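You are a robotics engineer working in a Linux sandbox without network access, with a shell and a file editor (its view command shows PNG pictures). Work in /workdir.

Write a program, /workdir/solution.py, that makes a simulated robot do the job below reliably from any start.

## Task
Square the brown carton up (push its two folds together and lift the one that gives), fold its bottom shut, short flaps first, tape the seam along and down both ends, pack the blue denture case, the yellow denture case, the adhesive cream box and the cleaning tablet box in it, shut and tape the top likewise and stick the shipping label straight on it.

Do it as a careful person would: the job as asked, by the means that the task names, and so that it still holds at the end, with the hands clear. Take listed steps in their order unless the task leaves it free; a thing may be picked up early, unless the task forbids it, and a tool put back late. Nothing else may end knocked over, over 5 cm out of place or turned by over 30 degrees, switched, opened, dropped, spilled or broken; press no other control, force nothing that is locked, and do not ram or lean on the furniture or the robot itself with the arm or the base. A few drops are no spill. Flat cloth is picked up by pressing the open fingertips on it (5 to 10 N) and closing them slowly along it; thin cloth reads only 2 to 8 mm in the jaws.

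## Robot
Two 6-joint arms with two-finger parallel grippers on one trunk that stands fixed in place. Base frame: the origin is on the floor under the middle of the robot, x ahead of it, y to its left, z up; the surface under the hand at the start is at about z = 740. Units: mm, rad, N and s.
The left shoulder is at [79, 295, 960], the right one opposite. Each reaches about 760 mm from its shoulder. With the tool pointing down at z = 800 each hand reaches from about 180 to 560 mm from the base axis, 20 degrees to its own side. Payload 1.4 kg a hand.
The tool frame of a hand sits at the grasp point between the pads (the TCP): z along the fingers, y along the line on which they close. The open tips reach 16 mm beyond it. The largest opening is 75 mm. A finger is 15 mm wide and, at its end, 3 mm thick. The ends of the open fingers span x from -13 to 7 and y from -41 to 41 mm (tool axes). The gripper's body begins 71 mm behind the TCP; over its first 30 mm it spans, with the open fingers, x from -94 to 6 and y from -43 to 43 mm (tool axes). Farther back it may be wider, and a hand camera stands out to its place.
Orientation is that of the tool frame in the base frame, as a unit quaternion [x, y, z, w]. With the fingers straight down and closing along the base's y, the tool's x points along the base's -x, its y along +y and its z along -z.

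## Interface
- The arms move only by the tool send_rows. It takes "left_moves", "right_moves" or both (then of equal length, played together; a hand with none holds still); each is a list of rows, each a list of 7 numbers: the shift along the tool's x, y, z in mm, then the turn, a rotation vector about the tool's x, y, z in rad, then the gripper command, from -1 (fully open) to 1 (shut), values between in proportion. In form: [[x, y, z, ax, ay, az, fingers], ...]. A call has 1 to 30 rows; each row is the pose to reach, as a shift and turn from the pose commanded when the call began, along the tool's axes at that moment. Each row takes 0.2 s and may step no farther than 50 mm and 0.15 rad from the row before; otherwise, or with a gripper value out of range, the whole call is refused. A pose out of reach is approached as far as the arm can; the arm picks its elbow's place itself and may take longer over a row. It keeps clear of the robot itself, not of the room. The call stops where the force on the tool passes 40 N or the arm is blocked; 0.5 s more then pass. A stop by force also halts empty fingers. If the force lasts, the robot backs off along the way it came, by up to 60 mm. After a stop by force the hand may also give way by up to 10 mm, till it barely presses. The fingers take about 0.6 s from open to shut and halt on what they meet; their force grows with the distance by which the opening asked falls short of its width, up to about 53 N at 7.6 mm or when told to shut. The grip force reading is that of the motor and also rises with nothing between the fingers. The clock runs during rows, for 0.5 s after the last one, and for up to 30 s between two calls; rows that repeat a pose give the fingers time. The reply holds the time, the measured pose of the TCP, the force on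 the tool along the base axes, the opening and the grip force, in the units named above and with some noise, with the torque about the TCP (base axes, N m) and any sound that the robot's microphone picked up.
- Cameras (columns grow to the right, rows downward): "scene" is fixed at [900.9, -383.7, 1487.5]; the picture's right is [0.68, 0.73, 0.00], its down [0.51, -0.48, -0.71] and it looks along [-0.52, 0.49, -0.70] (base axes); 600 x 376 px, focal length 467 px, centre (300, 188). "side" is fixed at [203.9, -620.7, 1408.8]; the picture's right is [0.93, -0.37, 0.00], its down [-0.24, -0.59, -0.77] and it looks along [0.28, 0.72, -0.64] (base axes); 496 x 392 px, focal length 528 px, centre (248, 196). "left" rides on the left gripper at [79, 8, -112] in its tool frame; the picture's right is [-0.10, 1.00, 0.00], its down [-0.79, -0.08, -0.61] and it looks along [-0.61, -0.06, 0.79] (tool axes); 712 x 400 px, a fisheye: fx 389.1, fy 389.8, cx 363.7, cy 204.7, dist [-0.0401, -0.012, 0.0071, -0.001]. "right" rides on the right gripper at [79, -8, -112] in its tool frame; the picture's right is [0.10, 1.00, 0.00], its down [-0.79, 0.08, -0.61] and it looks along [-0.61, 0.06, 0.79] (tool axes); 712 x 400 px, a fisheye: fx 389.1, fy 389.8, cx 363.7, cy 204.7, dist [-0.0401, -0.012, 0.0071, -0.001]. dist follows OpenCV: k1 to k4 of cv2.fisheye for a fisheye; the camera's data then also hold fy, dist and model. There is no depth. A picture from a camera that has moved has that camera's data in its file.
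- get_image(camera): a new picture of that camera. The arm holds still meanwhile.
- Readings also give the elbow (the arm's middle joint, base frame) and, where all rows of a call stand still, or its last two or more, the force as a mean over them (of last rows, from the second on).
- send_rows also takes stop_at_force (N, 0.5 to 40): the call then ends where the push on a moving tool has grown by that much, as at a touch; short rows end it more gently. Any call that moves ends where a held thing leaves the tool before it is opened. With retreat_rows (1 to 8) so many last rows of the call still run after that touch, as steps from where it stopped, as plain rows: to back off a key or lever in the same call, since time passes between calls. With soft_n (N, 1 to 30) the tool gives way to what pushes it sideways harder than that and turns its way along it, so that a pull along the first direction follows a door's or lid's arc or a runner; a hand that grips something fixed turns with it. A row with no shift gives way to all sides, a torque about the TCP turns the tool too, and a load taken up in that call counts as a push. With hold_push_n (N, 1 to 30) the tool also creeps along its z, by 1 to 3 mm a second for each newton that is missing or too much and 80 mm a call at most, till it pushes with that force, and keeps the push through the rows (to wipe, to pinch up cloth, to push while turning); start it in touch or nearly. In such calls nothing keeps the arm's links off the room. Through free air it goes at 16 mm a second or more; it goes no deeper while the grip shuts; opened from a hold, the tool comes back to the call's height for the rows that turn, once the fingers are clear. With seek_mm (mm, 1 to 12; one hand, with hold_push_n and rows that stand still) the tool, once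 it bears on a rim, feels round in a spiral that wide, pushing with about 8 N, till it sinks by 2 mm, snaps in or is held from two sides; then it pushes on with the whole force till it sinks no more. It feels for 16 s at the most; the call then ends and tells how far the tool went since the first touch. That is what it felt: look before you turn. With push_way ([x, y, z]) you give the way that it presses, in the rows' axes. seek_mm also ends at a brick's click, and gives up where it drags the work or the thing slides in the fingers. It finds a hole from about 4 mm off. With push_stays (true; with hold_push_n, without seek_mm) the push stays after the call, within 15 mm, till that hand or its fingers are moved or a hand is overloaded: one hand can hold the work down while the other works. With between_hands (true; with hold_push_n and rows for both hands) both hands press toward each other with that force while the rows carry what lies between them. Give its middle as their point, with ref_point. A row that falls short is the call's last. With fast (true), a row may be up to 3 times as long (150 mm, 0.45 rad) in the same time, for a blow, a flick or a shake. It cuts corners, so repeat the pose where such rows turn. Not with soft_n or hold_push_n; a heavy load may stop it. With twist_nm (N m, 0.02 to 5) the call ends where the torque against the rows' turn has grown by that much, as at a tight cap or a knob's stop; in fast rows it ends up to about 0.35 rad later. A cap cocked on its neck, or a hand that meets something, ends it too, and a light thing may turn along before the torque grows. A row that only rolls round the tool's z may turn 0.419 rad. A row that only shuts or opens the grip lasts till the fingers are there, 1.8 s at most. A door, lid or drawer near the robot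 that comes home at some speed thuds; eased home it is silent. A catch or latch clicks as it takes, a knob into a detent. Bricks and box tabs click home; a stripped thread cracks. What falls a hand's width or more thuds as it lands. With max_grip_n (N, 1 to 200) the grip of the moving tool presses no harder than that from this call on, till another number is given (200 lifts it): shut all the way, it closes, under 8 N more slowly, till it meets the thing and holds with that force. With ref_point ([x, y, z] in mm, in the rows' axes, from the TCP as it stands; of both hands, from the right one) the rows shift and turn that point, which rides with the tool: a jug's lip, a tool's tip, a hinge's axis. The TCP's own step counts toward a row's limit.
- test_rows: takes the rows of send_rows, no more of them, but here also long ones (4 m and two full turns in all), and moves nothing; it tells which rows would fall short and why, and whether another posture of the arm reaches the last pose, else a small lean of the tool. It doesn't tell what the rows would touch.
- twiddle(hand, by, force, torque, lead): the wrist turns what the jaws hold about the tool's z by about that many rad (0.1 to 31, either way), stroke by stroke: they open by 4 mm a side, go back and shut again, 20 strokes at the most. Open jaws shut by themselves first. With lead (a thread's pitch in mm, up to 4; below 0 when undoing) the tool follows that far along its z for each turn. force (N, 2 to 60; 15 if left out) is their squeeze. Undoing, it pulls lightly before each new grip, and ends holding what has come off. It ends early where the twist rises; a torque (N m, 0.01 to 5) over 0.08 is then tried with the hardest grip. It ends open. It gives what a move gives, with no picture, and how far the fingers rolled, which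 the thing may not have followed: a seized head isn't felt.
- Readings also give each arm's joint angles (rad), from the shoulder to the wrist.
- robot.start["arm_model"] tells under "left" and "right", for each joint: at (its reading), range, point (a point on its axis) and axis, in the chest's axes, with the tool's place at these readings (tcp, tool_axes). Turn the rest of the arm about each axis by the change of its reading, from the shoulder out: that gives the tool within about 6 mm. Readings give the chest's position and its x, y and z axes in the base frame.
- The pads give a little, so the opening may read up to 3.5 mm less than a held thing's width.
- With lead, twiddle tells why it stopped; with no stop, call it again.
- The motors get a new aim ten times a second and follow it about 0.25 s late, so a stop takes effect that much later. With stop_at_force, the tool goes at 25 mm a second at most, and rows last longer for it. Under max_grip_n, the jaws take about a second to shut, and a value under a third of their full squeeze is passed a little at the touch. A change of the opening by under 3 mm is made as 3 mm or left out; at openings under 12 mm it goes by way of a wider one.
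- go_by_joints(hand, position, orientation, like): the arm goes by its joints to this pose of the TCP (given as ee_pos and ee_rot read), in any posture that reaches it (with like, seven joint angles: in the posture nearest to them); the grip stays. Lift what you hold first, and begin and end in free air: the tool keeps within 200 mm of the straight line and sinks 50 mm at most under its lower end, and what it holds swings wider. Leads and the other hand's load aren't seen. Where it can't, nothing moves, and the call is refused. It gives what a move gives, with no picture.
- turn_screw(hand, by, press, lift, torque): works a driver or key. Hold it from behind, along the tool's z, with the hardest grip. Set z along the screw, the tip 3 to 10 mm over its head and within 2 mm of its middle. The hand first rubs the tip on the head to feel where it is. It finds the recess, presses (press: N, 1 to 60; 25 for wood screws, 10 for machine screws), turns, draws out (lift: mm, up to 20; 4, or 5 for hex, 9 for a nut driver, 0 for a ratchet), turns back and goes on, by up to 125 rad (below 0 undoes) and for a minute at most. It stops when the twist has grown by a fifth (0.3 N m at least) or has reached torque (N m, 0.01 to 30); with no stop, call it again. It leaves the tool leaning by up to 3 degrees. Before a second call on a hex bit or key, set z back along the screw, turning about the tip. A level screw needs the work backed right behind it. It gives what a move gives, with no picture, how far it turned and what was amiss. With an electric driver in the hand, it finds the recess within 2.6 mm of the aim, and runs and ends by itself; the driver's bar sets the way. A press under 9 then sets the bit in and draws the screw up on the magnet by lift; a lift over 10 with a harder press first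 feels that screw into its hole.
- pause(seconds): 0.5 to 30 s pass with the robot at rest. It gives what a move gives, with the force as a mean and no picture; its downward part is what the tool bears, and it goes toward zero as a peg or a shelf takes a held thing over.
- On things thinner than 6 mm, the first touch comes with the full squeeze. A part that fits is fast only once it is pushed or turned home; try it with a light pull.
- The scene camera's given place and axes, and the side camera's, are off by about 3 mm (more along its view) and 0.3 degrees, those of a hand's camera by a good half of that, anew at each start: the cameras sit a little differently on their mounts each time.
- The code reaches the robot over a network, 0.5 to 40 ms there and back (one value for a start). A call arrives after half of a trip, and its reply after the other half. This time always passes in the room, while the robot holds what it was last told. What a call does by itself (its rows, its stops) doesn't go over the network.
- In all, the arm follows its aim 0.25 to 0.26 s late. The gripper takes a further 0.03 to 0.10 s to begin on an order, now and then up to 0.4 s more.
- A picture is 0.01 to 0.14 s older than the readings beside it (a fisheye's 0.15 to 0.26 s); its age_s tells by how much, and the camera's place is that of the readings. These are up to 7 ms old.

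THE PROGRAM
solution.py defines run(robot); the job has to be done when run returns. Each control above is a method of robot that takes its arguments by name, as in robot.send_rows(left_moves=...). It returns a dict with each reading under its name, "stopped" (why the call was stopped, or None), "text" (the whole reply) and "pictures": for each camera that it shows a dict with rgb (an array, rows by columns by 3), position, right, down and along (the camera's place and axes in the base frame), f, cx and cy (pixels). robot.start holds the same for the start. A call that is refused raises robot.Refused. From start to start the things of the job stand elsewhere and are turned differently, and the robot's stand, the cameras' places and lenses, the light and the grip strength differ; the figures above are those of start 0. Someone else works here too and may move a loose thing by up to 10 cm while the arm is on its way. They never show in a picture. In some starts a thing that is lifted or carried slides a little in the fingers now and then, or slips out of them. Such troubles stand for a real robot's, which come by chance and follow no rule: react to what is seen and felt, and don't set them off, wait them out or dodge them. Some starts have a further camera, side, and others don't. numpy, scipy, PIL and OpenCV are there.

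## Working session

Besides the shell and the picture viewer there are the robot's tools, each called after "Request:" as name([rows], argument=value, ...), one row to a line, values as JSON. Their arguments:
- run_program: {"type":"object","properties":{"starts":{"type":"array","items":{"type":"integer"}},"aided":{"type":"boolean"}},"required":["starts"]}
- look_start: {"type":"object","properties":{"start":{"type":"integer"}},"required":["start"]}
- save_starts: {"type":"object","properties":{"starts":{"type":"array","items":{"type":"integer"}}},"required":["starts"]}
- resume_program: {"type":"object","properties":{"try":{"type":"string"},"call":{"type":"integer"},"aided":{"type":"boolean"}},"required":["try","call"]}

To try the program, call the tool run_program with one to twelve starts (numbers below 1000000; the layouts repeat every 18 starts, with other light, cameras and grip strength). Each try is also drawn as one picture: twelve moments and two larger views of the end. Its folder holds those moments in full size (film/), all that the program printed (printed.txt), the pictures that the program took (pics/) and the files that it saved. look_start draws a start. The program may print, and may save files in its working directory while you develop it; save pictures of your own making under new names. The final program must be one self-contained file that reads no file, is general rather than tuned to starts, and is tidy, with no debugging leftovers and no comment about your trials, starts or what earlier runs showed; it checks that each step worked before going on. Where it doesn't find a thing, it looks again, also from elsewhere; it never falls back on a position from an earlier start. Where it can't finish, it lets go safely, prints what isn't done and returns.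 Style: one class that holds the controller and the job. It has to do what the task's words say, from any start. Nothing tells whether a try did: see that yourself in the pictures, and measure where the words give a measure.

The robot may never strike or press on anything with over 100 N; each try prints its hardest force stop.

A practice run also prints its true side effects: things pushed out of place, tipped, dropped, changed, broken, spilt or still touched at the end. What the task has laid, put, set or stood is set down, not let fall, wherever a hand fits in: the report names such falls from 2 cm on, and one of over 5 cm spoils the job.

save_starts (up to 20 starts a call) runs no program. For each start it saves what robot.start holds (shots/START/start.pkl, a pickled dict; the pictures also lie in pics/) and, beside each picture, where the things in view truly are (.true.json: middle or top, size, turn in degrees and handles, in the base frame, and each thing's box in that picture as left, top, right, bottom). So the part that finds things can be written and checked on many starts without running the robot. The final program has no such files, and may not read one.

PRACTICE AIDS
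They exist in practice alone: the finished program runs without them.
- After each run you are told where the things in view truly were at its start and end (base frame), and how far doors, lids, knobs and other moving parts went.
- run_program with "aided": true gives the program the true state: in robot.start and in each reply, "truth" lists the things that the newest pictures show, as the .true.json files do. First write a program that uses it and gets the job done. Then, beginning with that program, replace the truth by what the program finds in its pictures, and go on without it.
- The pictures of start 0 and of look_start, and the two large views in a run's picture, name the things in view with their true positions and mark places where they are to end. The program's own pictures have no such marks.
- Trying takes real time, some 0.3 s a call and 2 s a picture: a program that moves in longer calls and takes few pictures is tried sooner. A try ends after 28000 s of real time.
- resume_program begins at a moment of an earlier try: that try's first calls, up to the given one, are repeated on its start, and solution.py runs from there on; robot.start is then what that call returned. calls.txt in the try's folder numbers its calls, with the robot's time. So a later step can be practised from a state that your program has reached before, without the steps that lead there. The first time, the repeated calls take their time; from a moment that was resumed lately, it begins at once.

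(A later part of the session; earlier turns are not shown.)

```bash
cd /workdir; cat f/05_things* f/30_look* f/35_find*
```

```text
FACINGS = (0, 90, 180, 270)


def hinge(facing, angle):
    """The hinge of the upper flap on the wall that faces that way, folded in by the angle: x out of the flap, z to its rim."""
    return within((0, turn(EZ, facing)), (vec(70, 0, 48) if facing % 180 else vec(95, 0, 44.5), turn(EY, np.negative(angle))))


def flap(carton, facing, angle):
    return within(within(carton, hinge(facing, angle)), (vec(0, 0, 35), EYE, vec(1.75, 95 if facing % 180 else 67, 35)))


def on_flap(carton, facing, angle, along, out):
    return within(within(carton, hinge(facing, angle)), (vec(3, along, out), EYE))[0]


def flap_grip(carton, facing, angle, slant, along, out=52, side=-1):
    """The jaws round a flap, the fingers slanting along its hinge. side tells which way round they are."""
    return within(within(carton, hinge(facing, angle)), (vec(0, along, out), frame(vec(0, sin(slant), -cos(slant)), times(np.sign(side), EX))))


def holder_skew(carton):
    """How far the right hand, holding the seam shut, turns from square across it to suit its wrist."""
    (x, y, z), yaw = np.moveaxis(carton[0], -1, 0), heading(carton[1][..., 0])
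    return np.clip(np.clip(yaw, 4 + y / 11, 151 - 0.16 * x - 0.07 * z - ((y - 70) / 42) ** 2) - yaw, -10, 20)


def across_seam(carton, along, out=0, up=0, lean=38):
    """The right hand's fingers lying across the seam, or drawn out from there. They roll a little where the wrist is at its limit."""
    heel, axes = within(within(carton, level(along, 0, holder_skew(carton), 46)), (vec(0, 16 - out, up), frame(vec(0, sin(lean), -cos(lean)), EX)))
    excess = np.clip(solve("right", tool_at(heel, axes))[0][..., 5] - 107, 0, lean / 2 - 11)
    return tool_at(heel, axes @ turn(EZ, -excess), HEEL)


def body(carton, above=48):
    """The standing carton's box from the table up to that height over its middle."""
    below = carton[0][..., 2].max() - TABLE
    return within(carton, (vec(0, 0, (above - below) / 2), EYE, vec(97, 72, (above + below) / 2)))


# The tape gun's axes: x toward its roller, y toward its roll, z up as it lies.
ROLLER = vec(142, -47, 0)
GUN_WEIGHT = 4.7
GUN_SPHERES = np.array([(x, -15, 0, 18) for x in (-140, -112, -84, -56)] + [(35, 12, 0, 56), (-20, -15, -10, 22), (95, -30, -22, 12), (125, -25, 0, 14)]
                       + [(142, -47, z, 13) for z in (-17, 0, 17)])
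DROOPED_ROLLER = np.array([(120, -25, -60, 14), (132, -47, -75, 13)])

# The roller's way over the carton: along, up, the gun's slope, and its push along and up.
SEAM = {"near end": [(-135, 70, 82, 0, 0), (-122, 12, 82, 0, 0), (-111, 12, 82, 0, 0), (-110, 12, 82, 4.5, 0), (-110, 42, 88, 4.5, 0)],
        "near top": [(-111, 42, 88, 0, 0), (-118, 48, 88, 0, 0), (-112, 73, 88, 0, 0), (-86, 73, 88, 0, 0), (-84, 64, 88, 0, 0), (-84, 63, 88, 0, -5), (-40, 63, 85, 0, -5)],
        "top": [(86, 63, 42, 0, -6), (86, 64, 42, 0, 0)],
        "far end": [(97, 71, 40, 0, 0), (121, 64, 36, 0, 0), (121, 40, 36, 0, 0), (111, 38, 36, 0, 0), (110, 38, 36, -4.5, 0), (110, 12, 36, -4.5, 0)],
        "cut": [(112, 12, 62, -4, 0)]}


def gun_grip(facing):
    """The jaws round the gun's handle, with the hand's camera toward the roller (1) or away from it (-1)."""
    return vec(-52 + 8 * facing, -16.5, -7), frame(-EZ, -facing * EY)


def gun_on(carton, along, up, slope, swing):
    """The gun with its roller at that place in the plane of the seam. Toward the ends it is swung out of that plane, to ease the arm."""
    return within(carton, tool_at(vec(along, 0, up), turn(EZ, swing * along / 110) @ frame(EY, vec(-sin(slope), 0, cos(slope))), ROLLER))


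GOODS = {"blue denture case": vec(78, 58, 36), "yellow denture case": vec(78, 58, 36), "cleaning tablet box": vec(70, 45, 34),
         "adhesive cream box": vec(105, 30, 24)}
# Where each lies in the carton: along, across, the height under it, its turn, and its play lengthwise.
SLOTS = dict(zip(GOODS, ((53, 0, -42, 90, 20), (-28, -29, -42, 0, 5), (-28, 34, -42, 0, 5), (-17, 0, -6, 90, 5))))
LOOSE_GRIP = (26, 62, 16, 26)
SPREAD = -15
CORNERS = vec(*np.meshgrid((-1, 1), (-1, 1), (-1, 1), indexing="ij")).reshape(8, 3)
BULKS = {None: np.zeros((0, 4)), "gun": np.vstack([GUN_SPHERES, DROOPED_ROLLER]),
         **{name: np.c_[CORNERS * (whole / 2 - 8), np.full(8, 12)] for name, whole in GOODS.items()}}


def spheres_at(path, spheres):
    return path[0][..., None, :] + spheres[:, :3] @ back(path[1]), spheres[:, 3]


def walls(carton):
    """The open carton's sides and flaps."""
    return [box for facing in FACINGS for box in (
        within(within(carton, hinge(facing, 0)), (vec(1, 0, -48), EYE, vec(2, 97 if facing % 180 else 72, 48))), flap(carton, facing, SPREAD * (facing % 180 > 0)))]


def resting(place, axes, half):
    """A tilted box with its lowest corner at the place's height."""
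    return place + times(apply(np.abs(axes), half)[..., 2], EZ), axes


def label_grip(label, pitch, yaw, side, back=0):
    """The jaws above and below the label's near end. The label's x points to its far end."""
    return within(label, tool_at(vec(-41 - back, 0, 0), turn(EY, pitch) @ turn(EZ, yaw) @ frame(EX, times(np.sign(side), EZ))))


# What stands round the work, in the axes of the bench: the room's wall, its door's lever and the leaflet on its easel.
FURNITURE = {"wall": (vec(0, 898, 400), EYE, vec(2000, 500, 1000)), "lever": (vec(-355, 385, 281), EYE, vec(80, 28, 18)),
             "leaflet": within((vec(329, 75, 133), turn(EY, 35)), (vec(100, 0, 0), EYE, vec(108, 216, 168)))}
BENCH_EDGE = -165
# The edges of the bench and of the mat on it: their ends, and the direction across them.
BENCH_RIMS = [(np.linspace(*ends, 30), across) for *ends, across in (
    ((-165, -410, 0), (-165, -10, 0), EX), ((-165, 0, 0), (-165, 400, 0), EX), ((-160, -420, 0), (440, -420, 0), EY),
    ((-160, 405, 0), (340, 405, 0), EY), ((447, -410, 0), (447, -140, 0), EX))]


def level(x, y, yaw, z=TABLE):
    return vec(x, y, z), turn(EZ, yaw)


def placing(pose):
    return vec(*pose[0][:2], heading(pose[1][:, 0]))


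def apart(one, other):
    """How far two poses differ, in mm and degrees together."""
    return np.hypot(size(one[0] - other[0]), 2 * size(spun(one[1] @ back(other[1]))))


def between(first, last, share):
    return first[0] + times(share, last[0] - first[0]), spin(times(share, spun(last[1] @ back(first[1])))) @ first[1]


def outline(path, half, count=5):
    """Points along the edges of a box that goes along the path."""
    points = np.array([point for point in itertools.product(np.linspace(-1, 1, count), repeat=3) if sorted(np.abs(point))[1] == 1])
    return spheres_at(rows(path), np.c_[points * half, np.zeros(len(points))])


def clearance(spheres, boxes):
    return least(*(box_gap(spheres, box).min((-1, -2)) for box in boxes))


def panels(carton, shear=0, upper=(0, 0, 0, 0), lower=(0, 0, 0, 0)):
    """The walls and flaps of a carton that is out of square by the shear, with the flaps folded in by those angles."""
    boxes = []
    for facing, *angles in zip(FACINGS, upper, lower):
        long = facing % 180 > 0
        wall = within(carton, (turn(EZ, facing + shear * long)[..., 0] * (70 if long else 95), turn(EZ, facing + shear * (not long))))
        boxes.append(within(wall, (vec(1.75, 0, 0), EYE, vec(1.75, 95 if long else 70, 48))))
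        for end, angle in zip((1, -1), angles):
            crease = within(wall, (vec(0, 0, end * (48 if long else 44.5)), turn(EY, -end * np.asarray(angle))))
            boxes.append(within(crease, (vec(1.75, 0, 35 * end), EYE, vec(1.75, 95 if long else 64, 35))))
    return boxes


def lying(flat, angle):
    """The carton on a long wall, with its bottom toward the robot, opened by the angle from where it lay flat."""
    return within(flat, (vec(0, 70 - 70 * cos(angle), 3.5 + 70 * sin(angle)), frame(-EX, EZ)))


def flat_under(x, y, yaw, angle=2):
    """Where the carton lay flat, from where its middle is."""
    return within(level(x, y, yaw), (vec(0, 70 * cos(angle) - 70, 0), EYE))


def flat_panels(x, y, yaw, angle=2):
    return panels(lying(flat_under(x, y, yaw, angle), angle), angle - 90)


# For squaring: the corner of each hand that lies in its fold, and the jaws' opening.
FOLD_SPOT = {"left": vec(7, -3, 16), "right": vec(7, -13, 16)}
FOLD_JAWS = {"left": 0, "right": 26}


def at_fold(flat, hand, along, lean, angle=2, slide=0, out=0, up=0):
    """The hand at its fold, or that far out of it and over it, when the carton has opened by the angle."""
    if hand == "left":
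        point, lean = vec(along, 165 - slide + out + 0 * angle, 3.2 + up), (lean[0], lean[1] - least(slide / 6, 20))
    else:
        point = vec(along, -25 - 140 * cos(angle) - slide - out, 4.4 + 140 * sin(angle) + up)
    return within(flat, tool_at(point, turn(EX, lean[1]) @ leaning(lean[0], 0, 0), FOLD_SPOT[hand]))


# The boxes that bear each thing's colour, and the height at which it lies.
CASE = [(np.zeros(3), EYE, vec(*half, 18)) for half in ((39, 19), (35.5, 25.5), (29, 29))]
SHAPES = {"gun": ([(vec(x, -16.5, 0), EYE, vec(16.2, 10.3, 15.5)) for x in (-137, -104.5, -72, -39.5)]
                  + [(vec(35, 9.5, 25), turn(EZ, yaw), vec(34, 14, 1)) for yaw in (0, 45, 90, 135)], 29),
          "tape": ([(ROLLER - 6 * EX, EYE, vec(16, 9, 24))], 29), "label": ([(np.zeros(3), EYE, vec(57, 38, 0.3))], 75),
          "blue denture case": (CASE, 18), "yellow denture case": (CASE, 18),
          "cleaning tablet box": ([(np.zeros(3), EYE, vec(35, 22.5, 17))], 17), "adhesive cream box": ([(11.5 * EZ, EYE, vec(52.5, 15, 0.5))], 12)}
# The boxes that the arms keep clear of. The label's first is its feeder.
HULLS = {"gun": [(vec(-87, -16, 0), EYE, vec(67, 12, 18)), (vec(35, 10, 0), EYE, vec(53, 53, 29)), (vec(115, -35, 0), EYE, vec(40, 25, 29))],
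         "label": [(vec(26, 0, -37), EYE, vec(59, 60, 38)), *SHAPES["label"][0]], **{name: [(np.zeros(3), EYE, whole / 2)] for name, whole in GOODS.items()}}


def shape(name, pose):
    return [within(pose, box) for box in SHAPES[name][0]]

    # Seeing

    def lens(self, hand, q, error):
        return within(true_pose(hand, q, error), (self.mount[hand][0] + error[11:14], spin(error[14:]) @ self.mount[hand][1]))

    def view(self, camera):
        """The camera's latest picture at its true pose, with the arms marked as hiding what is behind them."""
        view = view_of(camera, self.now["pictures"][camera])
        if camera in HANDS:
            view["angles"] = solve(camera, within(view["pose"], inverse(self.mount[camera])))[0] + self.link_angles(camera) - self.angles(camera)
            view["pose"] = self.lens(camera, view["angles"], self.error[camera])
            finger = FINGER_RIM + (0, self.now[camera + "_opening"] / 2, 0)
            for rim in finger, finger * (1, -1, 1), PALM_RIM:
                cover_hull(view, self.point(camera, rim))
            view["clear nearby"] = view["clear"].copy()
        else:
            view["pose"] = shifted(view["pose"], self.offset[camera])
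        for hand in HANDS:
            centres, radii, _ = self.spheres(hand, self.pose(hand), self.now[hand + "_opening"])
            own = 2 * len(FINGER) + len(PALM)
            shown = slice(own, own + len(self.carried[hand])) if hand == camera else slice(None)
            cover_spheres(view, centres[0, shown], radii[shown] + 7)
        self.keep(view)  #DEV
        return view

    def look(self, *cameras):
        self.call("pause", seconds=0.5)
        TRUTH.clear()  #DEV
        views = []
        for camera in cameras or (*HANDS, *self.offset):
            self.call("get_image", camera=camera)
            views.append(self.view(camera))
        return views

    def balance(self, views):
        """Finds each camera's grey from how it shows the flat carton."""
        points = within(self.bench, (vec(*np.mgrid[-170:130:8, -220:220:8], 10).reshape(-1, 3), EYE))[0]
        for camera in {view["camera"] for view in views}:
            rgb = np.vstack([colour(view, to_pixels(view, points)) for view in views if view["camera"] == camera] + [np.tile(70 * CARD, (9, 1))])
            red, green, blue = rgb.T
            self.grey[camera] = np.median(rgb[(red > blue + 30) & (red > 1.25 * blue) & (red < 2.1 * blue) & (red < 1.35 * green)], 0) / CARD

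    def hiding(self, name):
        """The boxes that may hide the thing, with what is in and on the carton."""
        return self.room(name) + [grown(within(within(self.at["carton"], pose), HULLS[other][-1]), 4) for other, pose in self.load.items()]

    def sight(self, view, points, hiding):
        """The colours at those points, and whether they are in plain view."""
        pixels, rays, grey = to_pixels(view, points), points - view["pose"][0], self.grey[view["camera"]]
        plain = np.all([sample(view["clear"], pixels) > 0.99] + [entry(view["pose"][0], rays, box) > 1 for box in hiding], 0)
        return np.minimum(colour(view, pixels) / grey, 250 / grey.max()), plain

    def find(self, name, model, views):
        """The place and turn at which the thing's colour best fills its outline and no more, as seen from above."""
        boxes, room = model(0, 0, np.arange(0, 360, 10)), self.hiding(name)
        top = max(np.max(box[0][..., 2] + apply(abs(box[1]), box[2])[..., 2]) for box in boxes)
        grid = within(self.bench, (vec(*np.mgrid[-270:401:5, -470:471:5], top - TABLE - 3), EYE))[0]
        votes, count = -0.3, 0.6
        for view in views:
            rgb, plain = self.sight(view, grid.reshape(-1, 3), room)
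            votes, count = votes + plain * likeness(rgb, name), count + plain
        chart, near = np.float32(votes / count).reshape(grid.shape[:2]), vec(*np.mgrid[-210:211:5, -210:211:5], 0)
        outlines = np.float32(meeting(1e5 * EZ, near.reshape(-1, 3) - 1e5 * EZ, boxes)).reshape(-1, *near.shape[:2])
        rings = [cv2.dilate(outline, None, iterations=3) - outline for outline in outlines]
        filled = np.array([cv2.filter2D(chart, -1, outline / outline.sum() - 0.6 * ring / ring.sum()) for outline, ring in zip(outlines, rings)])
        k, i, j = np.argwhere(filled == filled[:, 20:-20, 20:-20].max())[0]
        return *grid[i, j, :2], wrap(10 * k + heading(self.bench[1][:, 0]))

    def fit(self, name, model, guess, spans, views, hiding=None):
        """The model's parameters at which its boxes best cover the thing's colour, and how well they do."""
        guess, spans, chance = vec(*guess), vec(*spans), np.random.default_rng(0)
        best, hiding = guess, self.hiding(name) if hiding is None else hiding

        def samples(reach, blur=4, count=2400):
            boxes = model(*(best + reach * spans * chance.uniform(-1, 1, (count // len(model(*best)), len(best)))).T)
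            shares = chance.uniform(-2, 2, (len(boxes), count // len(boxes), 3)).clip(-1, 1)
            points = np.vstack([box[0] + apply(box[1], share * box[2]) for box, share in zip(boxes, shares)])
            points += chance.normal(0, blur, points.shape)
            for view in views:
                rgb, plain = self.sight(view, points, hiding)
                if plain.sum() > 9:
                    eye, worth = view["pose"][0], 1 if view["camera"] in HANDS else 0.5
                    yield eye, points[plain] - eye, worth * likeness(rgb[plain], name)

        for reach in 1, 1, 0.5, 0.25, 0.12, 0.06:
            seen = list(samples(reach))
            for step in reach * np.diag(spans)[spans > 0]:
                tried = best + np.linspace(-1, 1, 9)[:, None] * step
                boxes = model(*tried.T)
                best = tried[np.argmax(sum(meeting(eye, rays, boxes) @ like for eye, rays, like in seen) - 8 * size((tried - guess) / (spans + 1e-9)) ** 2)]
        boxes = [shifted(box, 2 * CORNERS) for box in model(*best)]
        seen = [(meeting(eye, rays, boxes).mean(0), like) for eye, rays, like in samples(0, 9)]
        inside, outside = (sum(like[hit == side].sum() for hit, like in seen) / (30 + sum(abs(like[hit == side]).sum() for hit, like in seen)) for side in (1, 0))
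        return best, (inside - outside) / 2

    def find_bench(self, views, near, span):
        """Finds the bench by its edges, and with it what stands round it."""
        def score(x, y, yaw):
            total = 0
            for view, (rim, across) in itertools.product(views, BENCH_RIMS):
                pixels = [to_pixels(view, within(level(x, y, yaw), (rim + side * width * across, EYE))[0]) for side in (-1, 1)]
                step = np.subtract(*(np.log(colour(view, side) + 10) for side in pixels))
                plain = least(*(sample(view["clear"], side) for side in pixels))
                total = total + size(times(plain, np.clip(5 * step - 4 * step.mean(-1, keepdims=True), -0.3, 0.3)).mean(-2))
            return total

        for width, reach in (20, span), (7, (20, 20, 4)):
            near = search(score, *zip(np.subtract(near, reach), np.add(near, reach)))[0]
        self.bench = level(*near)
        self.things.update({name: [within(self.bench, box)] for name, box in FURNITURE.items()})
        self.balance(views)
        return near

    def watch(self, hand, target, *avoid, far=400):
        """Brings a free hand to its own side, clear of those spheres, with its camera on the target."""
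        room, others = self.room(), [self.standing(OTHER[hand]), *map(all_of, avoid)]

        def score(away, *lean):
            pose = aimed(target, away, leaning(*lean))
            off = size(within(pose, (LENS, EYE))[0] - target - far * vec(-0.35, 0.5 * SIDE[hand], 0.8))
            return (least(self.gaps(self.spheres(hand, pose, 75), room, others), 45) - off / 8 - abs(lean[2]) / 10)[:, 0]

        (away, *lean), best = search(score, (far - 60, far + 200), (-30, 70), (-60, 60), (-120, 120), crowd=48)
        say("watch", hand, vec(away, *lean), best) if best < 15 else 0  #DEV
        self.travel(hand, aimed(target, away, leaning(*lean)), 75)

    def survey(self, hand):
        """Pictures of the table from postures that differ as much as they can."""
        u, v, far, *lean = np.random.default_rng(0).uniform((-40, -200, 270, -50, -70, -180), (160, 240, 420, 80, 70, 180), (5000, 6)).T
        poses = aimed(within(self.bench, (vec(u, v, 0), EYE))[0], far, leaning(*lean), 28)
        free = np.flatnonzero(self.gaps(self.spheres(hand, poses), self.room(), [self.standing(OTHER[hand])]) > 35)
        q, chosen, views = motor_angles(hand, poses, self.error[hand])[0], [free[0]], []
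        while len(chosen) < 14:
            chosen.append(free[size((q[free, None] - q[chosen]) * (2, 2, 2, 1.5, 1.5, 1)).min(1).argmax()])
        while chosen:
            nearest = chosen.pop(abs(q[chosen] - self.angles(hand)).max(1).argmin())
            self.travel(hand, row(poses, nearest), 0)
            views += self.look(hand)
        return views

    def calibrate(self, views):
        """Finds the arms' errors, and the wrist's play in each view, at which the rays to the same spots meet best."""
        pairs, q = matches(views), np.reshape([view["angles"] for view in views], (2, -1, 6))

        def lenses(shares):
            poses = []
            for hand, angles, share in zip(HANDS, q.copy(), shares.reshape(2, -1)):
                self.error[hand] = arm_error(hand, self.home[hand], share[:len(USUAL_ERROR)])
                angles[:, 3:] += 0.12 * share[len(USUAL_ERROR):].reshape(-1, 3)
                poses.append(self.lens(hand, angles, self.error[hand]))
            return joined(*poses)

        steps = np.eye(2 * len(USUAL_ERROR) + 3 * len(views))
        shares = np.zeros(len(steps))
        for blur in 25, 12, 6, 3, 1.5, 0.8, 0.8:
            miss, likely = crossing(*lenses(shares), pairs)
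            weight = likely / (blur + miss ** 2 / blur)
            slopes = np.array([crossing(*lenses(shares + step / 1000), pairs)[0] - miss for step in steps]) * 1000 * weight
            shares -= np.linalg.solve(slopes @ slopes.T + steps, slopes @ (miss * weight) + shares)
        for view, *pose in zip(views, *lenses(shares)):
            view["pose"] = pose
        say("pairs", len(pairs), (likely & (abs(miss) < 1.5)).sum(), "%.2f" % np.median(abs(miss[likely & (abs(miss) < 3)])))  #DEV

    def get_bearings(self):
        """Looks the table over, learns from the pictures how the arms are off, and finds everything."""
        views = [self.view(camera) for camera in (*HANDS, "scene")]
        self.balance(views)
        x, y, yaw = self.find("carton", flat_panels, views)
        flat = self.fit("carton", flat_panels, (x, y, wrap(yaw, 180)), (25, 25, 8), views)[0]
        bench = self.find_bench(views, flat + (24, 14, -5), (35, 40, 20))
        self.things["clutter"], views = [within(self.bench, (vec(100, 0, 0), EYE, vec(260, 420, 80)))], []
        for hand in HANDS:
            self.watch(OTHER[hand], self.on_top(0, -230 * SIDE[hand]))
            views += self.survey(hand)
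        self.calibrate(views)
        self.goal = {hand: self.pose(hand) for hand in HANDS}
        self.watch("right", self.on_top(0, -230))
        del self.things["clutter"]
        fixed = self.look(*self.offset)
        self.balance(views + fixed)
        flat = self.fit("carton", flat_panels, flat, (35, 35, 8), views)[0]
        for view in fixed:
            seen, quality = self.fit("carton", flat_panels, flat, (20, 20, 0), [view])
            self.offset[view["camera"]] = (flat - seen) * (quality > SEEN and size(flat - seen) < 25)
            say("offset", view["camera"], flat - seen, "%.2f" % quality)  #DEV
        self.find_bench(views[::2], bench, (35, 40, 12))
        TRUTH.update(EVER)  #DEV
        for name in ("label", "gun", *GOODS):
            self.spot(name, views)
        self.put_carton(lying(level(*flat), 2))
        self.judge("carton", 1)  #DEV

    def on_top(self, u, v):
        return self.bench[0] + self.bench[1] @ vec(u, v, 0)

    def on_bench(self, spheres):
        """How far the spheres stay behind the table's near edge."""
        return ((spheres[0] - self.bench[0]) @ self.bench[1][:, 0]).min((-1, -2)) - BENCH_EDGE

    def best_fit(self, name, model, guesses, spans, views):
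        """The first good fit near one of the guesses or, failing that, wherever the thing shows best."""
        anywhere = ((*self.find(name, lambda *place: model(*place, *guess[3:]), views), *guess[3:]) for guess in guesses)
        fits = []
        for guess in itertools.chain(guesses, anywhere):
            fits.append(self.fit(name, model, guess, spans, views))
            if fits[-1][1] > WELL_SEEN and len(fits) >= len(guesses):
                break
        return max(fits, key=lambda found: found[1])

    def spot(self, name, views):
        """Notes where a loose thing lies; tells whether it is seen."""
        def pose(x, y, yaw):
            return level(x, y, yaw, TABLE + SHAPES[name][1])

        known = placing(self.at.get(name, self.bench))
        (x, y, yaw), quality = self.best_fit(name, lambda *place: shape(name, pose(*place)), [known], (15, 15, 60 if name in GOODS else 20), views)
        if quality > GLIMPSED or name not in self.at:
            self.put(name, pose(x, y, known[2] + wrap(yaw - known[2], 360 if name == "gun" else 180)))
        self.judge(name, quality)  #DEV
        return quality > GLIMPSED

    def spot_carton(self, views):
        """Notes how the carton stands or lies, as expected or as it may, with its shear and its upper flaps; tells whether it is seen."""
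        states = [(self.at["carton"], self.shear), *self.maybe]
        stances = np.array([pose[1] for pose, _ in states])
        ends = vec(*(49 + 70 * cos(flaps.min()) for flaps in (self.lower, self.upper))).clip(51)

        def pose(x, y, yaw, state, shear):
            axes = stances[np.int32(state)]
            half = vec(98.5, 3.5 + 70 * cos(shear), ends[np.int32(axes[..., 2, 2] < 0)])
            return vec(x, y, TABLE + (abs(axes[..., 2, :]) * half).sum(-1)), turn(EZ, wrap(yaw, 180)) @ axes

        def model(*state):
            return panels(pose(*state[:5]), state[4], state[5:], self.lower)

        guesses = [(*place[:2], 0, state, shear, *self.upper) for state, ((place, _), shear) in enumerate(states)]
        found, quality = self.best_fit("carton", model, guesses, (25, 25, 12, 0, 20, *[25 * (stances[0, 2, 2] > 0.9)] * 4), views)
        if quality > SEEN:
            self.shear, self.maybe = found[4] if found[4] > -82 else -88, []
            self.put_carton(pose(*found[:4], self.shear), found[5:])
        self.judge("carton", quality)  #DEV
        return quality > SEEN

    def seek(self, name):
        """Looks for the thing with the free hands, where it is expected and then over the whole table."""
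        free = [hand for hand in HANDS if not self.push[hand][0].any() and not self.held[hand]]
        for target, far in (self.at[name][0], 400), *((self.on_top(60, v), 500) for v in (0, -200, 200)):
            for hand in sorted(free, key=lambda hand: SIDE[hand] * (self.goal[hand][0] - target)[1]):
                self.watch(hand, target, far=far)
            views = self.look()
            if self.spot_carton(views) if name == "carton" else self.spot(name, views):
                return views
        raise RuntimeError(f"the {name} isn't found")

    def approach(self, name, plan):
        """Brings a hand to the start of a plan for a loose thing, anew if that has moved. Gives the plan with its path set by a last look."""
        for _ in range(5):
            before, (hand, opening, path, *rest) = self.at[name], plan()
            self.make_way(hand, path)
            self.travel(hand, row(path, 0), opening)
            if not self.spot(name, self.look(hand)):
                self.seek(name)
            if apart(before, self.at[name]) < 16:
                if apart(self.goal[hand], row(path, 0)) > 5:
                    self.travel(hand, row(path, 0), opening)
                return hand, within(self.at[name], within(inverse(before), path)), *rest
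        raise RuntimeError(f"the {name} doesn't stay in its place")

    def insist(self, attempt, done, trouble, tries=3):
        """Makes the attempt and looks at the carton, until it is done."""
        while not done():
            if not tries:
                raise RuntimeError(trouble)
            self.stage(trouble)  #DEV
            attempt()
            self.seek("carton")
            tries -= 1

    def check_grip(self, *hands):
        if min(self.now[hand + "_opening"] for hand in hands) < 1.2:
            raise RuntimeError("a flap isn't in the jaws")
```

```bash
cd /workdir; cat f/40_square* f/55_turn*
```

```text
    # Squaring

    def plan_squaring(self, flat):
        """Where the fingertips take the two folds, how the hands lean, to where the carton is slid while flat, and how far when half open."""
        room, first = self.room("carton"), 90 + self.shear
        usual = np.clip((flat[0] - self.on_top(0, -114)) @ flat[1][:, 1], 70 * (first == 2), 110)

        def score(along, ahead, yaw, slide, *leans):
            place, gaps = within(flat, level(ahead, 10, yaw, 0)), []
            for hand, lean in zip(HANDS, (leans[:2], leans[2:])):
                path = joined(at_fold(flat, hand, along, lean, first, out=12), at_fold(place, hand, along, lean, vec(first, 60, 138), slide * vec(0, 1, 1)))
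                gaps.append(self.gaps(self.spheres(hand, path, FOLD_JAWS[hand]), room, table=TABLE - 30).min(-1))
            tube = within(place, (vec(0, 70 - slide * vec(0, 1), 74), EYE))
            upright, slid = (outline(row(tube, [k]), vec(118, 97, 74)) for k in (0, 1))
            hoisting = tube[0][:, 1, 0] - 118 * tube[1][:, 0, 0, 0] - 268
            return least(*gaps, 12) + least(clearance(upright, TRUNK[:1]), clearance(slid, room) - 10, 8) + least(hoisting, 0) * 0.6 \
                + least(clearance(outline(shifted(place, 20 * EZ), vec(118, 165, 0), 9), room), 0) / 2 \
                - (abs(vec(along, ahead, yaw, slide, *leans) - (0, 0, 0, usual, 10, -30, 20, 20)) @ (0.12, 0.25, 0.5, 0.15, 0.2, 0.6, 0.2, 0.6))[:, 0]

        (along, ahead, yaw, slide, *leans), best = search(score, (-38, 38), (0, 60), (-20, 20), (0, 200), (3, 35), (-34, -22), (3, 40), (14, 24), rounds=14)
        say("squaring", vec(along, ahead, yaw, slide, *leans), best)  #DEV
        return along, within(flat, level(ahead, 10, yaw, 0)), slide, dict(zip(HANDS, (leans[:2], leans[2:])))

    def square(self, higher):
        """Pushes the folds together, lifts the right one, and takes it well past square, as the card springs back."""
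        def lie():
            return *self.at["carton"][0][:2], heading(-self.at["carton"][1][:, 2]), 90 + self.shear

        for _ in range(3):
            flat = flat_under(*lie())
            along, place, slide, leans = self.plan_squaring(flat)
            self.travel_both({hand: at_fold(flat, hand, along, leans[hand], lie()[3], out=25, up=50) for hand in HANDS}, 0)
            views = self.look()
            if self.spot_carton(views) and apart(flat, flat_under(*lie())) < 20:
                break
        # The left fingertips stand a little off their fold, and the right ones slide the carton up to them.
        flats = {hand: within(flat_under(*self.fit("carton", flat_panels, lie(), (12, 12, 0, 0), [view])[0]), (10 * EY, EYE)) for hand, view in zip(HANDS, views)}
        first, raised = 90 + self.shear, {}
        say("own", *((flats[hand][0] - flat[0])[:2] for hand in HANDS))  #DEV

        def hands(*state, up=0, only=HANDS, **out):
            return {hand: at_fold(flats[hand], hand, along, leans[hand], *state, up=up + raised.get(hand, 0), **out) for hand in only}

        def squeeze(angle, force):
            self.press("left", place[1] @ vec(0, -0.95 * force, -1), FOLD_SPOT["left"])
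            self.press("right", place[1] @ vec(0, force, -force * np.tan(rad(angle / 3))), FOLD_SPOT["right"])
            sent = self.move(10, **hands(angle))
            gap = size(np.subtract(*(self.point(hand, FOLD_SPOT[hand]) for hand in HANDS)))
            self.show("%d %d N gap %.1f" % (angle, force, gap), "lr", place)  #DEV
            return gap if sent else 0

        def opened():
            _, across, up = np.subtract(*(self.point(hand, FOLD_SPOT[hand]) for hand in HANDS)) @ place[1]
            return heading(vec(across - 190, -up))

        touching = {hand: tool_at(within(flats[hand], (vec(along, 180 * SIDE[hand] - 10, 0), EYE))[0], pose[1], vec(7, 3 * SIDE[hand], 16))
                    for hand, pose in hands(only=HANDS[:1 + (first == 2)]).items()}
        self.follow(25, **{hand: shifted(pose, times(vec(25, 18), EZ)) for hand, pose in touching.items()})
        self.move(4, **touching)
        for hand in touching:
            self.press(hand, -4 * EZ)
        self.move(**touching)
        raised.update({hand: np.clip(self.pose(hand)[0][2] - pose[0][2], -6, 6) + higher[hand] for hand, pose in touching.items()})
        say("raised", *raised.values(), *(self.pose(hand)[0] - touching[hand][0] for hand in touching))  #DEV
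        raised.setdefault("right", -5)
        self.relax("right")
        self.move(right=joined(shifted(self.goal["right"], 20 * EZ), hands(first, out=35, up=12)["right"]))
        self.opening["right"] = FOLD_JAWS["right"]
        self.follow(6, **hands(first, out=vec(22, 13, -3), only=["right"]))
        squeeze(first, min(8, 1 / sin(first)))
        flats.update(left=place, right=place)
        if first < 20:
            width = squeeze(first, 10)
            for angle, force in (14, 10), (18, 15), (21, 17), (24, 20), (27, 23), (28, 26), (28, 29):
                if squeeze(angle, force) < width - 0.5 - force / 4:
                    break
                self.correct("right")
        self.rub["right"] = np.zeros(3)
        for angle, force in (25, 15), (32, 11.5), (40, 8.5), (50, 6), (60, 3.5):
            if angle > min(opened() + 3, 59) and not 255 < squeeze(angle, force) < 335 - angle / 2.5:
                self.relax(*HANDS)
                self.move(**hands(angle, out=vec(10, 30), up=vec(10, 50)))
                self.maybe = [(lying(place, rest), rest - 90) for rest in (20, 60)]
                return
        self.relax("left")
        raised["left"] += 10
        raised["right"] -= 5 * (first == 2)
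        self.press("right", 2 * place[1][:, 1], FOLD_SPOT["right"])
        self.follow(20, **hands(np.clip(opened() - 3, 60, 75), vec(0, 0, slide), out=vec(4, 0, 0)))
        self.show("slid", "lr", place)  #DEV
        self.follow(25, **hands(vec(75, 90, 100), slide))
        self.show("upright", "lr", place)  #DEV
        self.press("right", place[1] @ vec(0, 2, -6), FOLD_SPOT["right"])
        self.settle("right", rounds=1)
        self.move(**hands(100, slide, out=vec(20, 70), up=vec(50, 200), only=["left"]))
        self.press("right", place[1] @ vec(0, 2, -4), FOLD_SPOT["right"])
        self.move(10, **hands(vec(110, 120, 130, 138), slide, up=3, only=["right"]))
        self.call("pause", seconds=12)
        self.show("over", "r", place)  #DEV
        self.relax("right")
        self.move(10, **hands(vec(135, 120, 105, 90, 85), slide, up=vec(10, 10, 10, 10, 60), only=["right"]))
        place = within(place, (-slide * EY, EYE))
        self.shear, self.maybe = 0, [(lying(place, rest), rest - 90) for rest in (10, 50)]
        self.put_carton(lying(place, 90))

    def square_up(self):
        heights = itertools.cycle(({"left": 0, "right": 0}, {"left": 0, "right": -2}, {"left": 1.5, "right": 1.5}))
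        self.insist(lambda: self.square(next(heights)), lambda: self.shear > -9, "the carton doesn't come square", 5)

    def plan_hoisting(self):
        """The hand, and its path, that takes the lying carton by its uppermost bottom flap and stands it on its other end."""
        carton, room, plans = self.at["carton"], self.room("carton"), []
        tilt, drawn, lift = np.array([(0, 0, 0), (15, 0, 0), (30, 0.1, 6), (44, 0.55, 15), (57, 1, 15), (68, 1, 6), (79, 1, 3), (90, 1, 1)]).T
        edge = vec(0, -73.5, -118)

        def paths(side, bend, slant, along, last, ahead):
            pivot = within(carton, (edge + times(drawn * (191.5 - ahead), EZ), EYE))[0] + times(lift, EZ)
            tube = tool_at(pivot, carton[1] @ turn(EX, -tilt), edge)
            grips = flap_grip(tube, 90, tilt - np.clip(tilt + 0.65 * bend - 4, bend, last), slant, along, 48, side)
            entering = flap_grip(carton, 90, self.upper[1], slant, along, 45)[0], grips[1][..., :1, :, :]
            return tube, joined(withdrawn(entering, vec(60, 0)), grips, withdrawn(row(grips, [-1]), 70))

        for hand, side in itertools.product(HANDS, (-1, 1)):
            def score(bend, slant, along, last, ahead):
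                tube, path = paths(side, bend, slant, along, last, ahead)
                entering, sides = self.spheres(hand, row(path, [0, 1]), 75), [flap(carton, facing, 0) for facing in (0, 180)]
                return least(self.gaps(self.spheres(hand, path, 20), room).min(-1), clearance(entering, room + sides) + 8, 30,
                             clearance(outline(row(tube, slice(2, None)), vec(97, 72, 118)), room) + 18, self.on_bench(outline(row(tube, [-1]), vec(97, 72, 118), 2)) + 15) \
                    - (bend / 3 + abs(slant) / 10 + abs(along) / 6 + abs(last - 86 - 0.65 * bend) / 4 + abs(ahead) / 15)[:, 0]

            way, best = search(score, (15, 52), (-55, 55), (-40, 40), (85, 115), (-40, 60), crowd=48)
            plans.append((best, hand, *paths(side, *way)))
            say("hoist", hand, side, way, best) if best > -20 else 0  #DEV
        return max(plans, key=lambda plan: plan[0])[1:]

    def hoist(self):
        self.square_up()
        hand, tube, path = self.plan_hoisting()
        self.make_way(hand, path, outline(tube, vec(97, 72, 118)))
        self.travel(hand, row(path, 0), 75)
        self.follow(20, **{hand: row(path, 1)})
        self.show("in", hand[0])  #DEV
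        self.opening[hand] = 0
        self.move(6, **{hand: row(path, [2, 2, 2])})
        self.check_grip(hand)
        for k in range(3, 10):
            self.show("hoist", hand[0])  #DEV
            self.move(12, **{hand: row(path, k)})
            self.correct(hand)
        self.show("hoist", hand[0])  #DEV
        self.relax(hand)
        self.jaws(hand, 36)
        self.move(**{hand: row(path, -1)})
        self.maybe = [(self.at["carton"], self.shear)]
        self.put_carton(within(row(tube, -1), (np.zeros(3), turn(EZ, 180))), np.zeros(4))

    def stand_up(self):
        self.insist(self.hoist, lambda: self.at["carton"][1][2, 2] > 0.9, "the carton doesn't stand on its end")

    # Turning over

    def plan_tumbling(self):
        """The carton's way through a quarter turn forward, and that of the fingertips on its long walls."""
        (place, axes), room, share = self.at["carton"], self.room("carton"), np.linspace(0, 1, 7)
        bulk, first, spot = (vec(0, 0, -33.5), EYE, vec(98, 73, 84.5)), wrap(heading(axes[:, 1]) - 90, 180), vec(-38, 0, -5 * axes[2, 2])

        def carrying(x, y, yaw):
            across = turn(EZ, first + share * (yaw - first))
            turned = across @ turn(EY, 90 * share) @ turn(EZ, -first) @ axes
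            high = TABLE + abs(turned[..., 2, :]) @ bulk[2] - turned[..., 2, :] @ bulk[0] + 8 * (share % 1 > 0)
            return vec(place[0] + share * (x - place[0]), place[1] + share * (y - place[1]), high), turned, across

        def pinching(hand, path, cone, aim, off=0):
            point = within((path[0], path[2] @ turn(EY, 90 * share)), (spot + SIDE[hand] * (73.5 + off) * EY, EYE))[0]
            return tool_at(point, path[2] @ turn(EY, aim + 75 * share) @ turn(EX, SIDE[hand] * (90 - cone)))

        def score(x, y, yaw, *ways):
            path = carrying(x, y, yaw)
            arms = [self.spheres(hand, joined(row(pinching(hand, path, *way, 25), [0]), pinching(hand, path, *way))) for hand, way in zip(HANDS, (ways[:2], ways[2:]))]
            rim, foot = (outline(row(within(path[:2], bulk)[:2], k), bulk[2]) for k in ([2, 4, 6], [6]))
            if len(x) == 1: say("   ", *(self.gaps(arm, room).min() for arm in arms), sphere_gap(*arms).min(), clearance(rim, room)[0], self.on_bench(foot)[0])  #DEV
            return least(self.gaps(arms[0], room, arms[1:]), self.gaps(arms[1], room), 30).min(-1) + least(clearance(rim, room), self.on_bench(foot) + 20, 15) \
                - ((ways[0] + ways[2]) / 10 + np.hypot(x - 380, y - 50) / 12 + abs(yaw - first) / 5)[:, 0]

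        way, best = search(score, (310, 500), (-80, 240), (-20, 45), *[(43, 60), (85, 200)] * 2, crowd=64, rounds=14)
        say("pinch", first, way, best); best < 15 and score(*way[:, None, None])  #DEV
        path = carrying(*way[:3])
        return path, lambda off: {hand: pinching(hand, path, *lean, off) for hand, lean in zip(HANDS, (way[3:5], way[5:]))}

    def tumble(self):
        """Pinches the carton behind its middle, so that its own weight helps to turn it."""
        path, pinching = self.plan_tumbling()

        def hands(k, off=0):
            return {hand: row(way, k) for hand, way in pinching(off).items()}

        self.travel_both(hands(0, 28), 0)
        self.follow(15, **hands(0, 12))
        self.settle(*HANDS, rounds=1)
        self.move(4, **hands(0))
        for k in range(7):
            for hand in HANDS:
                self.press(hand, -9 * SIDE[hand] * path[2][k, :, 1])
            self.follow(20, **hands(k))
            self.show("gap %d" % size(self.point("left") - self.point("right")), "lr", (path[0][k], path[2][k]))  #DEV
            if size(self.point("left") - self.point("right")) < 130:
                break
        self.relax(*HANDS)
        self.move(**hands([k] * 3))
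        self.move(6, **hands(k, 28))
        self.maybe = [(self.at["carton"], self.shear)]
        self.put_carton(row(path[:2], -1))

    def turn_over(self):
        self.insist(self.tumble, lambda: self.at["carton"][1][2, 2] < -0.9, "the carton doesn't turn over", 6)
        self.lower, self.shear = np.full(4, 90.0), -self.shear
        self.put_carton(within(self.at["carton"], (np.zeros(3), turn(EY, 180))), np.zeros(4))
```

```bash
cd /workdir; cat f/50_close*
```

```text
    # Folding

    def carton_room(self, x, y, yaw):
        """How much room the standing carton has on its way to that place."""
        *pose, half = body(self.at["carton"], 118)
        way, room = between(pose, level(x, y, yaw, pose[0][2]), vec(0.3, 0.65, 1)), self.room("carton")
        corners = np.hstack([outline(box[:2], box[2], 2)[0] for box in room]), 0
        return least(clearance(outline(way, half, 9), room), clearance(corners, [(*way, half)]), self.on_bench(outline(row(way, [-1]), half, 2)) + 30)

    def set_carton(self, target):
        """One hand takes the standing carton by a long flap and sets it there."""
        share, lift, out = np.array([(0, 0, 110), (0, 0, 52), (0, 4, 52), (0.33, 4, 52), (0.67, 4, 52), (1, 4, 52), (1, 0, 52), (1, 0, 115)]).T
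        way, room, plans = shifted(between(self.at["carton"], target, share), times(lift, EZ)), self.room("carton"), []
        for hand, facing, side in itertools.product(HANDS, FACINGS[1::2], (-1, 1)):
            def gripping(slant, along):
                return flap_grip(way, facing, self.upper[facing // 90], slant, along, out, side)

            def score(slant, along):
                spheres = self.spheres(hand, gripping(slant, along), 45)
                return least(self.gaps(spheres, room).min(-1), clearance(spheres, map(flap, [way] * 2, FACINGS[::2], self.upper[::2])) + 10, 25) \
                    - (abs(slant) / 8 + abs(along) / 4)[:, 0]

            grip, best = search(score, (-60, 60), (-50, 50), crowd=24, rounds=4)
            plans.append((best, hand, gripping(*grip)))
        best, hand, path = max(plans, key=lambda plan: plan[0])
        say("set", placing(target), hand, best)  #DEV
        self.make_way(hand, path, outline(way, vec(97, 72, 118)))
        self.travel(hand, row(path, 0), 45)
        self.follow(20, **{hand: row(path, 1)})
        self.jaws(hand, 0)
        self.check_grip(hand)
        self.show("gripped", hand[0])  #DEV
        self.move(10, **{hand: row(path, slice(2, 7))})
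        self.settle(hand)
        self.show("set", hand[0])  #DEV
        self.jaws(hand, 30)
        self.move(**{hand: row(path, -1)})
        self.put_carton(target)

    def bring_carton(self, target):
        self.insist(lambda: self.set_carton(target), lambda: apart(self.at["carton"], target) < 25, "the carton doesn't get to its place")

    def spread_long_flaps(self):
        """Bends both long flaps outward, so that they are out of the short ones' way."""
        carton, first = self.at["carton"], dict(zip(HANDS, self.upper[1::2]))
        room = self.room("carton") + self.things["carton"][1::2]

        def gripping(hand, slant, along, side):
            return flap_grip(carton, 90 * SIDE[hand], vec(first[hand], first[hand], -42, SPREAD, SPREAD), slant, along, vec(105, 52, 52, 52, 110), side)

        def arm(hand, *way):
            spheres = self.spheres(hand, gripping(hand, *way), 36)
            return spheres, least(self.gaps(spheres, room), 20).min(-1) - np.abs(vec(*way)).sum((-1, -2)) / 40

        ways = self.plan_pair(arm, (-50, 50), (-50, 50), (-1, 1))

        def hands(k):
            return {hand: row(gripping(hand, *way), k) for hand, way in ways.items()}

        self.travel_both(hands(0), 45)
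        self.settle(*HANDS, rounds=1)
        self.move(8, **hands(1))
        self.opening.update(left=0, right=0)
        self.move(**hands([1] * 4))
        self.check_grip(*HANDS)
        self.move(**hands(2))
        self.show("spread", "lr", carton)  #DEV
        self.relax(*HANDS)
        self.move(**hands(3))
        self.opening.update(left=30, right=30)
        self.move(**hands([3, 3, 3, 3, 4]))
        self.put_carton(carton, (self.upper[0], SPREAD, self.upper[2], SPREAD))

    def open_wide(self):
        self.insist(self.spread_long_flaps, lambda: self.upper[1::2].max() < -6, "the long flaps don't stay out")

    def fold_short_flaps(self):
        """A hand to each flap, so that their pushes cancel. They go well past level, as the card springs back."""
        self.bring_carton(self.taping_place())
        self.open_wide()
        carton, room, facing = self.at["carton"], self.room("carton") + self.things["carton"][2::2], {"left": 0, "right": 180}
        folding, out = np.r_[-20, -32, np.linspace(-20, 121, 13)], np.r_[92, 62, np.linspace(53, 47, 13)]

        def pushing(hand, x, y, roll, dx, dy):
            share = np.linspace(0, 1, 15)
            return tool_at(on_flap(carton, facing[hand], folding, 0, out), leaning(x + share * dx + (out - 60).clip(0) / 3, y + share * dy, roll))

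        def arm(hand, *way):
            spheres = self.spheres(hand, pushing(hand, *way))
            gaps = least(self.gaps(spheres, room), self.slant_gaps(spheres, *(flap(carton, end, folding.clip(-5)) for end in (0, 180))), 18)
            return spheres, gaps.min(-1) - (np.hypot(*way[:2]) / 5 + np.hypot(*way[3:]) / 30)[:, 0]

        ways = self.plan_pair(arm, (-40, 60), (-60, 60), (-180, 180), (-30, 30), (-30, 30))

        def hands(k):
            return {hand: row(pushing(hand, *way), k) for hand, way in ways.items()}

        self.travel_both(hands(0), 0)
        self.follow(25, **hands([0, 1]))
        for k, angle in enumerate(folding[2:], 2):
            for hand in HANDS:
                self.press(hand, -np.clip(angle / 3, 0, 4.5) * flap(carton, facing[hand], angle)[1][:, 0])
            if not self.follow(20, **hands(k)):
                break
        self.call("pause", seconds=8)
        self.show("short %d" % folding[k], "lr", carton)  #DEV
        self.relax(*HANDS)
        self.move(20, **hands([*range(k, min(k, 5), -1), 0]))
        self.put_carton(carton, np.where((1, 0, 1, 0), 0.6 * max(angle, 0), self.upper))

    def fold_long_flaps(self, target):
        """The right hand sets the carton to the target by its right flap and rolls that over the short flaps, which the left keeps down.
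        Then the left hand folds the other flap."""
        carton, room, (_, last, _, spread) = self.at["carton"], self.room("carton"), self.upper
        rolled, folding = np.linspace(spread, 60, 4), np.linspace(last - 20, 97, 12)
        yielding = np.interp(folding, (-5, 15, 35), (60, 52, 43))

        def spanning(sideways, lean, across):
            return within(target, tool_at(vec(0, across, np.full(4, 42)), turn(EX, sideways) @ turn(EY, lean) @ frame(-EZ, EX)))

        def pushing(along, x, y, roll, dx, dy):
            share = np.linspace(0, 1, 12)
            return tool_at(on_flap(target, 90, folding, along, 54), leaning(x + share * dx, y + share * dy, roll))

        def first(slant, where, *span):
            free = joined(flap_grip(carton, -90, spread, slant, where, vec(100, 52)), flap_grip(target, -90, 44, slant, where, vec(52, 115)))
            right, left = self.spheres("right", flap_grip(target, -90, rolled, slant, where), 4), self.spheres("left", spanning(*span), 75)
            return least(self.gaps(self.spheres("right", free, 45), room).min(-1), self.gaps(right, room, [left]).min(-1), 20,
                         box_gap(right, body(target)).min((-1, -2)) + 12, self.gaps(left, room).min(-1),
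                         self.gaps(left, [flap(target, 90, last), flap(target, -90, rolled)]).min(-1) + 5) \
                - (abs(where / 20) + abs(span[1] / 3) + abs(span[2] / 20))[:, 0]

        def second(*way):
            left, right = self.spheres("left", pushing(*way)), self.spheres("right", rolling(yielding), 4)
            gaps = least(self.gaps(left, room, [right]), self.slant_gaps(left, flap(target, 90, folding.clip(last - 5))), 18)
            return gaps.min(-1) - (abs(way[0]) / 10 + np.hypot(*way[1:3]) / 6 + np.hypot(*way[4:]) / 30)[:, 0]

        def rolling(angle, out=52, place=target):
            return flap_grip(place, -90, angle, slant, where, out)

        (slant, where, *span), best = search(first, (20, 75), (-75, -20), (-45, 10), (-4, 4), (0, 40))
        say("long", vec(slant, where, *span), best)  #DEV
        way, best = search(second, (-70, 0), (-40, 60), (-60, 60), (-180, 180), (-30, 30), (-30, 30))
        say("second", way, best)  #DEV
        holding, path = row(spanning(*span), 0), pushing(*way)
        self.make_way("right", joined(rolling(spread, 100, carton), rolling(spread)))
        self.travel("right", rolling(spread, 100, carton), 45)
        self.follow(20, right=rolling(spread, 52, carton))
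        self.jaws("right", 0)
        self.check_grip("right")
        self.show("gripped", "r", carton)  #DEV
        self.move(10, right=joined(shifted(self.goal["right"], 3 * EZ), shifted(rolling(spread), 3 * EZ), rolling(spread)))
        self.settle("right")
        self.show("set", "r", target)  #DEV
        self.put_carton(target)
        if spread < 15:
            self.travel("left", withdrawn(holding, 125), 75)
            self.follow(25, left=withdrawn(holding, 25))
            self.follow(10, left=holding)
            self.settle("left", rounds=1)
            self.show("shorts", "l", target)  #DEV
            self.follow(16, left=holding, right=rolling(rolled[1:]))
            self.show("roll", "lr", target)  #DEV
            self.relax("left")
            self.move(left=withdrawn(holding, 125))
        self.put_carton(target, (80, last, 80, 60))
        self.travel("left", shifted(row(path, 0), 20 * target[1][:, 1]), 0)
        self.settle("left", rounds=1)
        self.show("outside", "lr", target)  #DEV
        for k, angle in enumerate(folding):
            force = np.clip((angle - last) / 2, 0, 6) * flap(target, 90, angle)[1][:, 0]
            self.press("left", -force)
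            self.press("right", force * (1, 1, 0))
            self.move(20, left=row(path, k), right=rolling(yielding[k]))
            self.correct("left")
            self.show("push %d" % angle, "lr", target)  #DEV
        self.relax("right")
        self.jaws("right", 25)
        self.move(right=rolling(vec(40, 25), 115))
        self.show("both", "lr", target)  #DEV
        self.relax("left")
        self.move(left=joined(row(path, [10, 8, 6]), shifted(row(path, 6), 70 * EZ)))
        self.put_carton(target, (80, 52, 80, 32))

    def hold_shut(self):
        """The right hand comes down on the rims of both long flaps."""
        carton = self.at["carton"]
        path = across_seam(carton, 15, vec(11, -4, -32, -20, 0), vec(100, 72, 60, 34, 0), vec(60, 60, 56, 44, 38))
        self.make_way("right", path)
        self.travel("right", row(path, 0), 14)
        for k in range(1, 5):
            self.follow(12, right=row(path, k))
            self.show("down", "r", carton)  #DEV
        self.relax("right")
        self.press("right", -11 * EZ, HEEL)
        self.settle("right")
        self.put_carton(carton, np.full(4, 90))
        self.show("hold", "r", carton)  #DEV

    def lift_off(self):
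        """The right hand leaves the seam, straight up from where it is."""
        self.relax("right")
        self.move(right=shifted(self.pose("right"), apply(self.at["carton"][1], vec(0, vec(0, 0, 0, -93), vec(4, 4, 28, 55)))))

    def fold_flaps(self):
        if self.upper[3] < 15:
            self.insist(self.fold_short_flaps, lambda: self.upper[::2].min() > 50, "the short flaps don't stay folded")
        self.stage("long flaps")  #DEV
        self.station = self.taping_place()
        self.fold_long_flaps(self.station)

    def shut_end(self):
        """Folds the flaps in, the short ones first, and has the right hand hold them all down."""
        def folded():
            return self.upper.min() > 70 or self.upper[1::2].min() > 15 and apart(self.at["carton"], self.station) < 45

        self.insist(self.fold_flaps, folded, "the long flaps don't stay folded")
        self.stage("hold")  #DEV
        self.hold_shut()
        self.seek("carton")
        if self.upper.min() < 70:
            raise RuntimeError("the long flaps don't shut")
```

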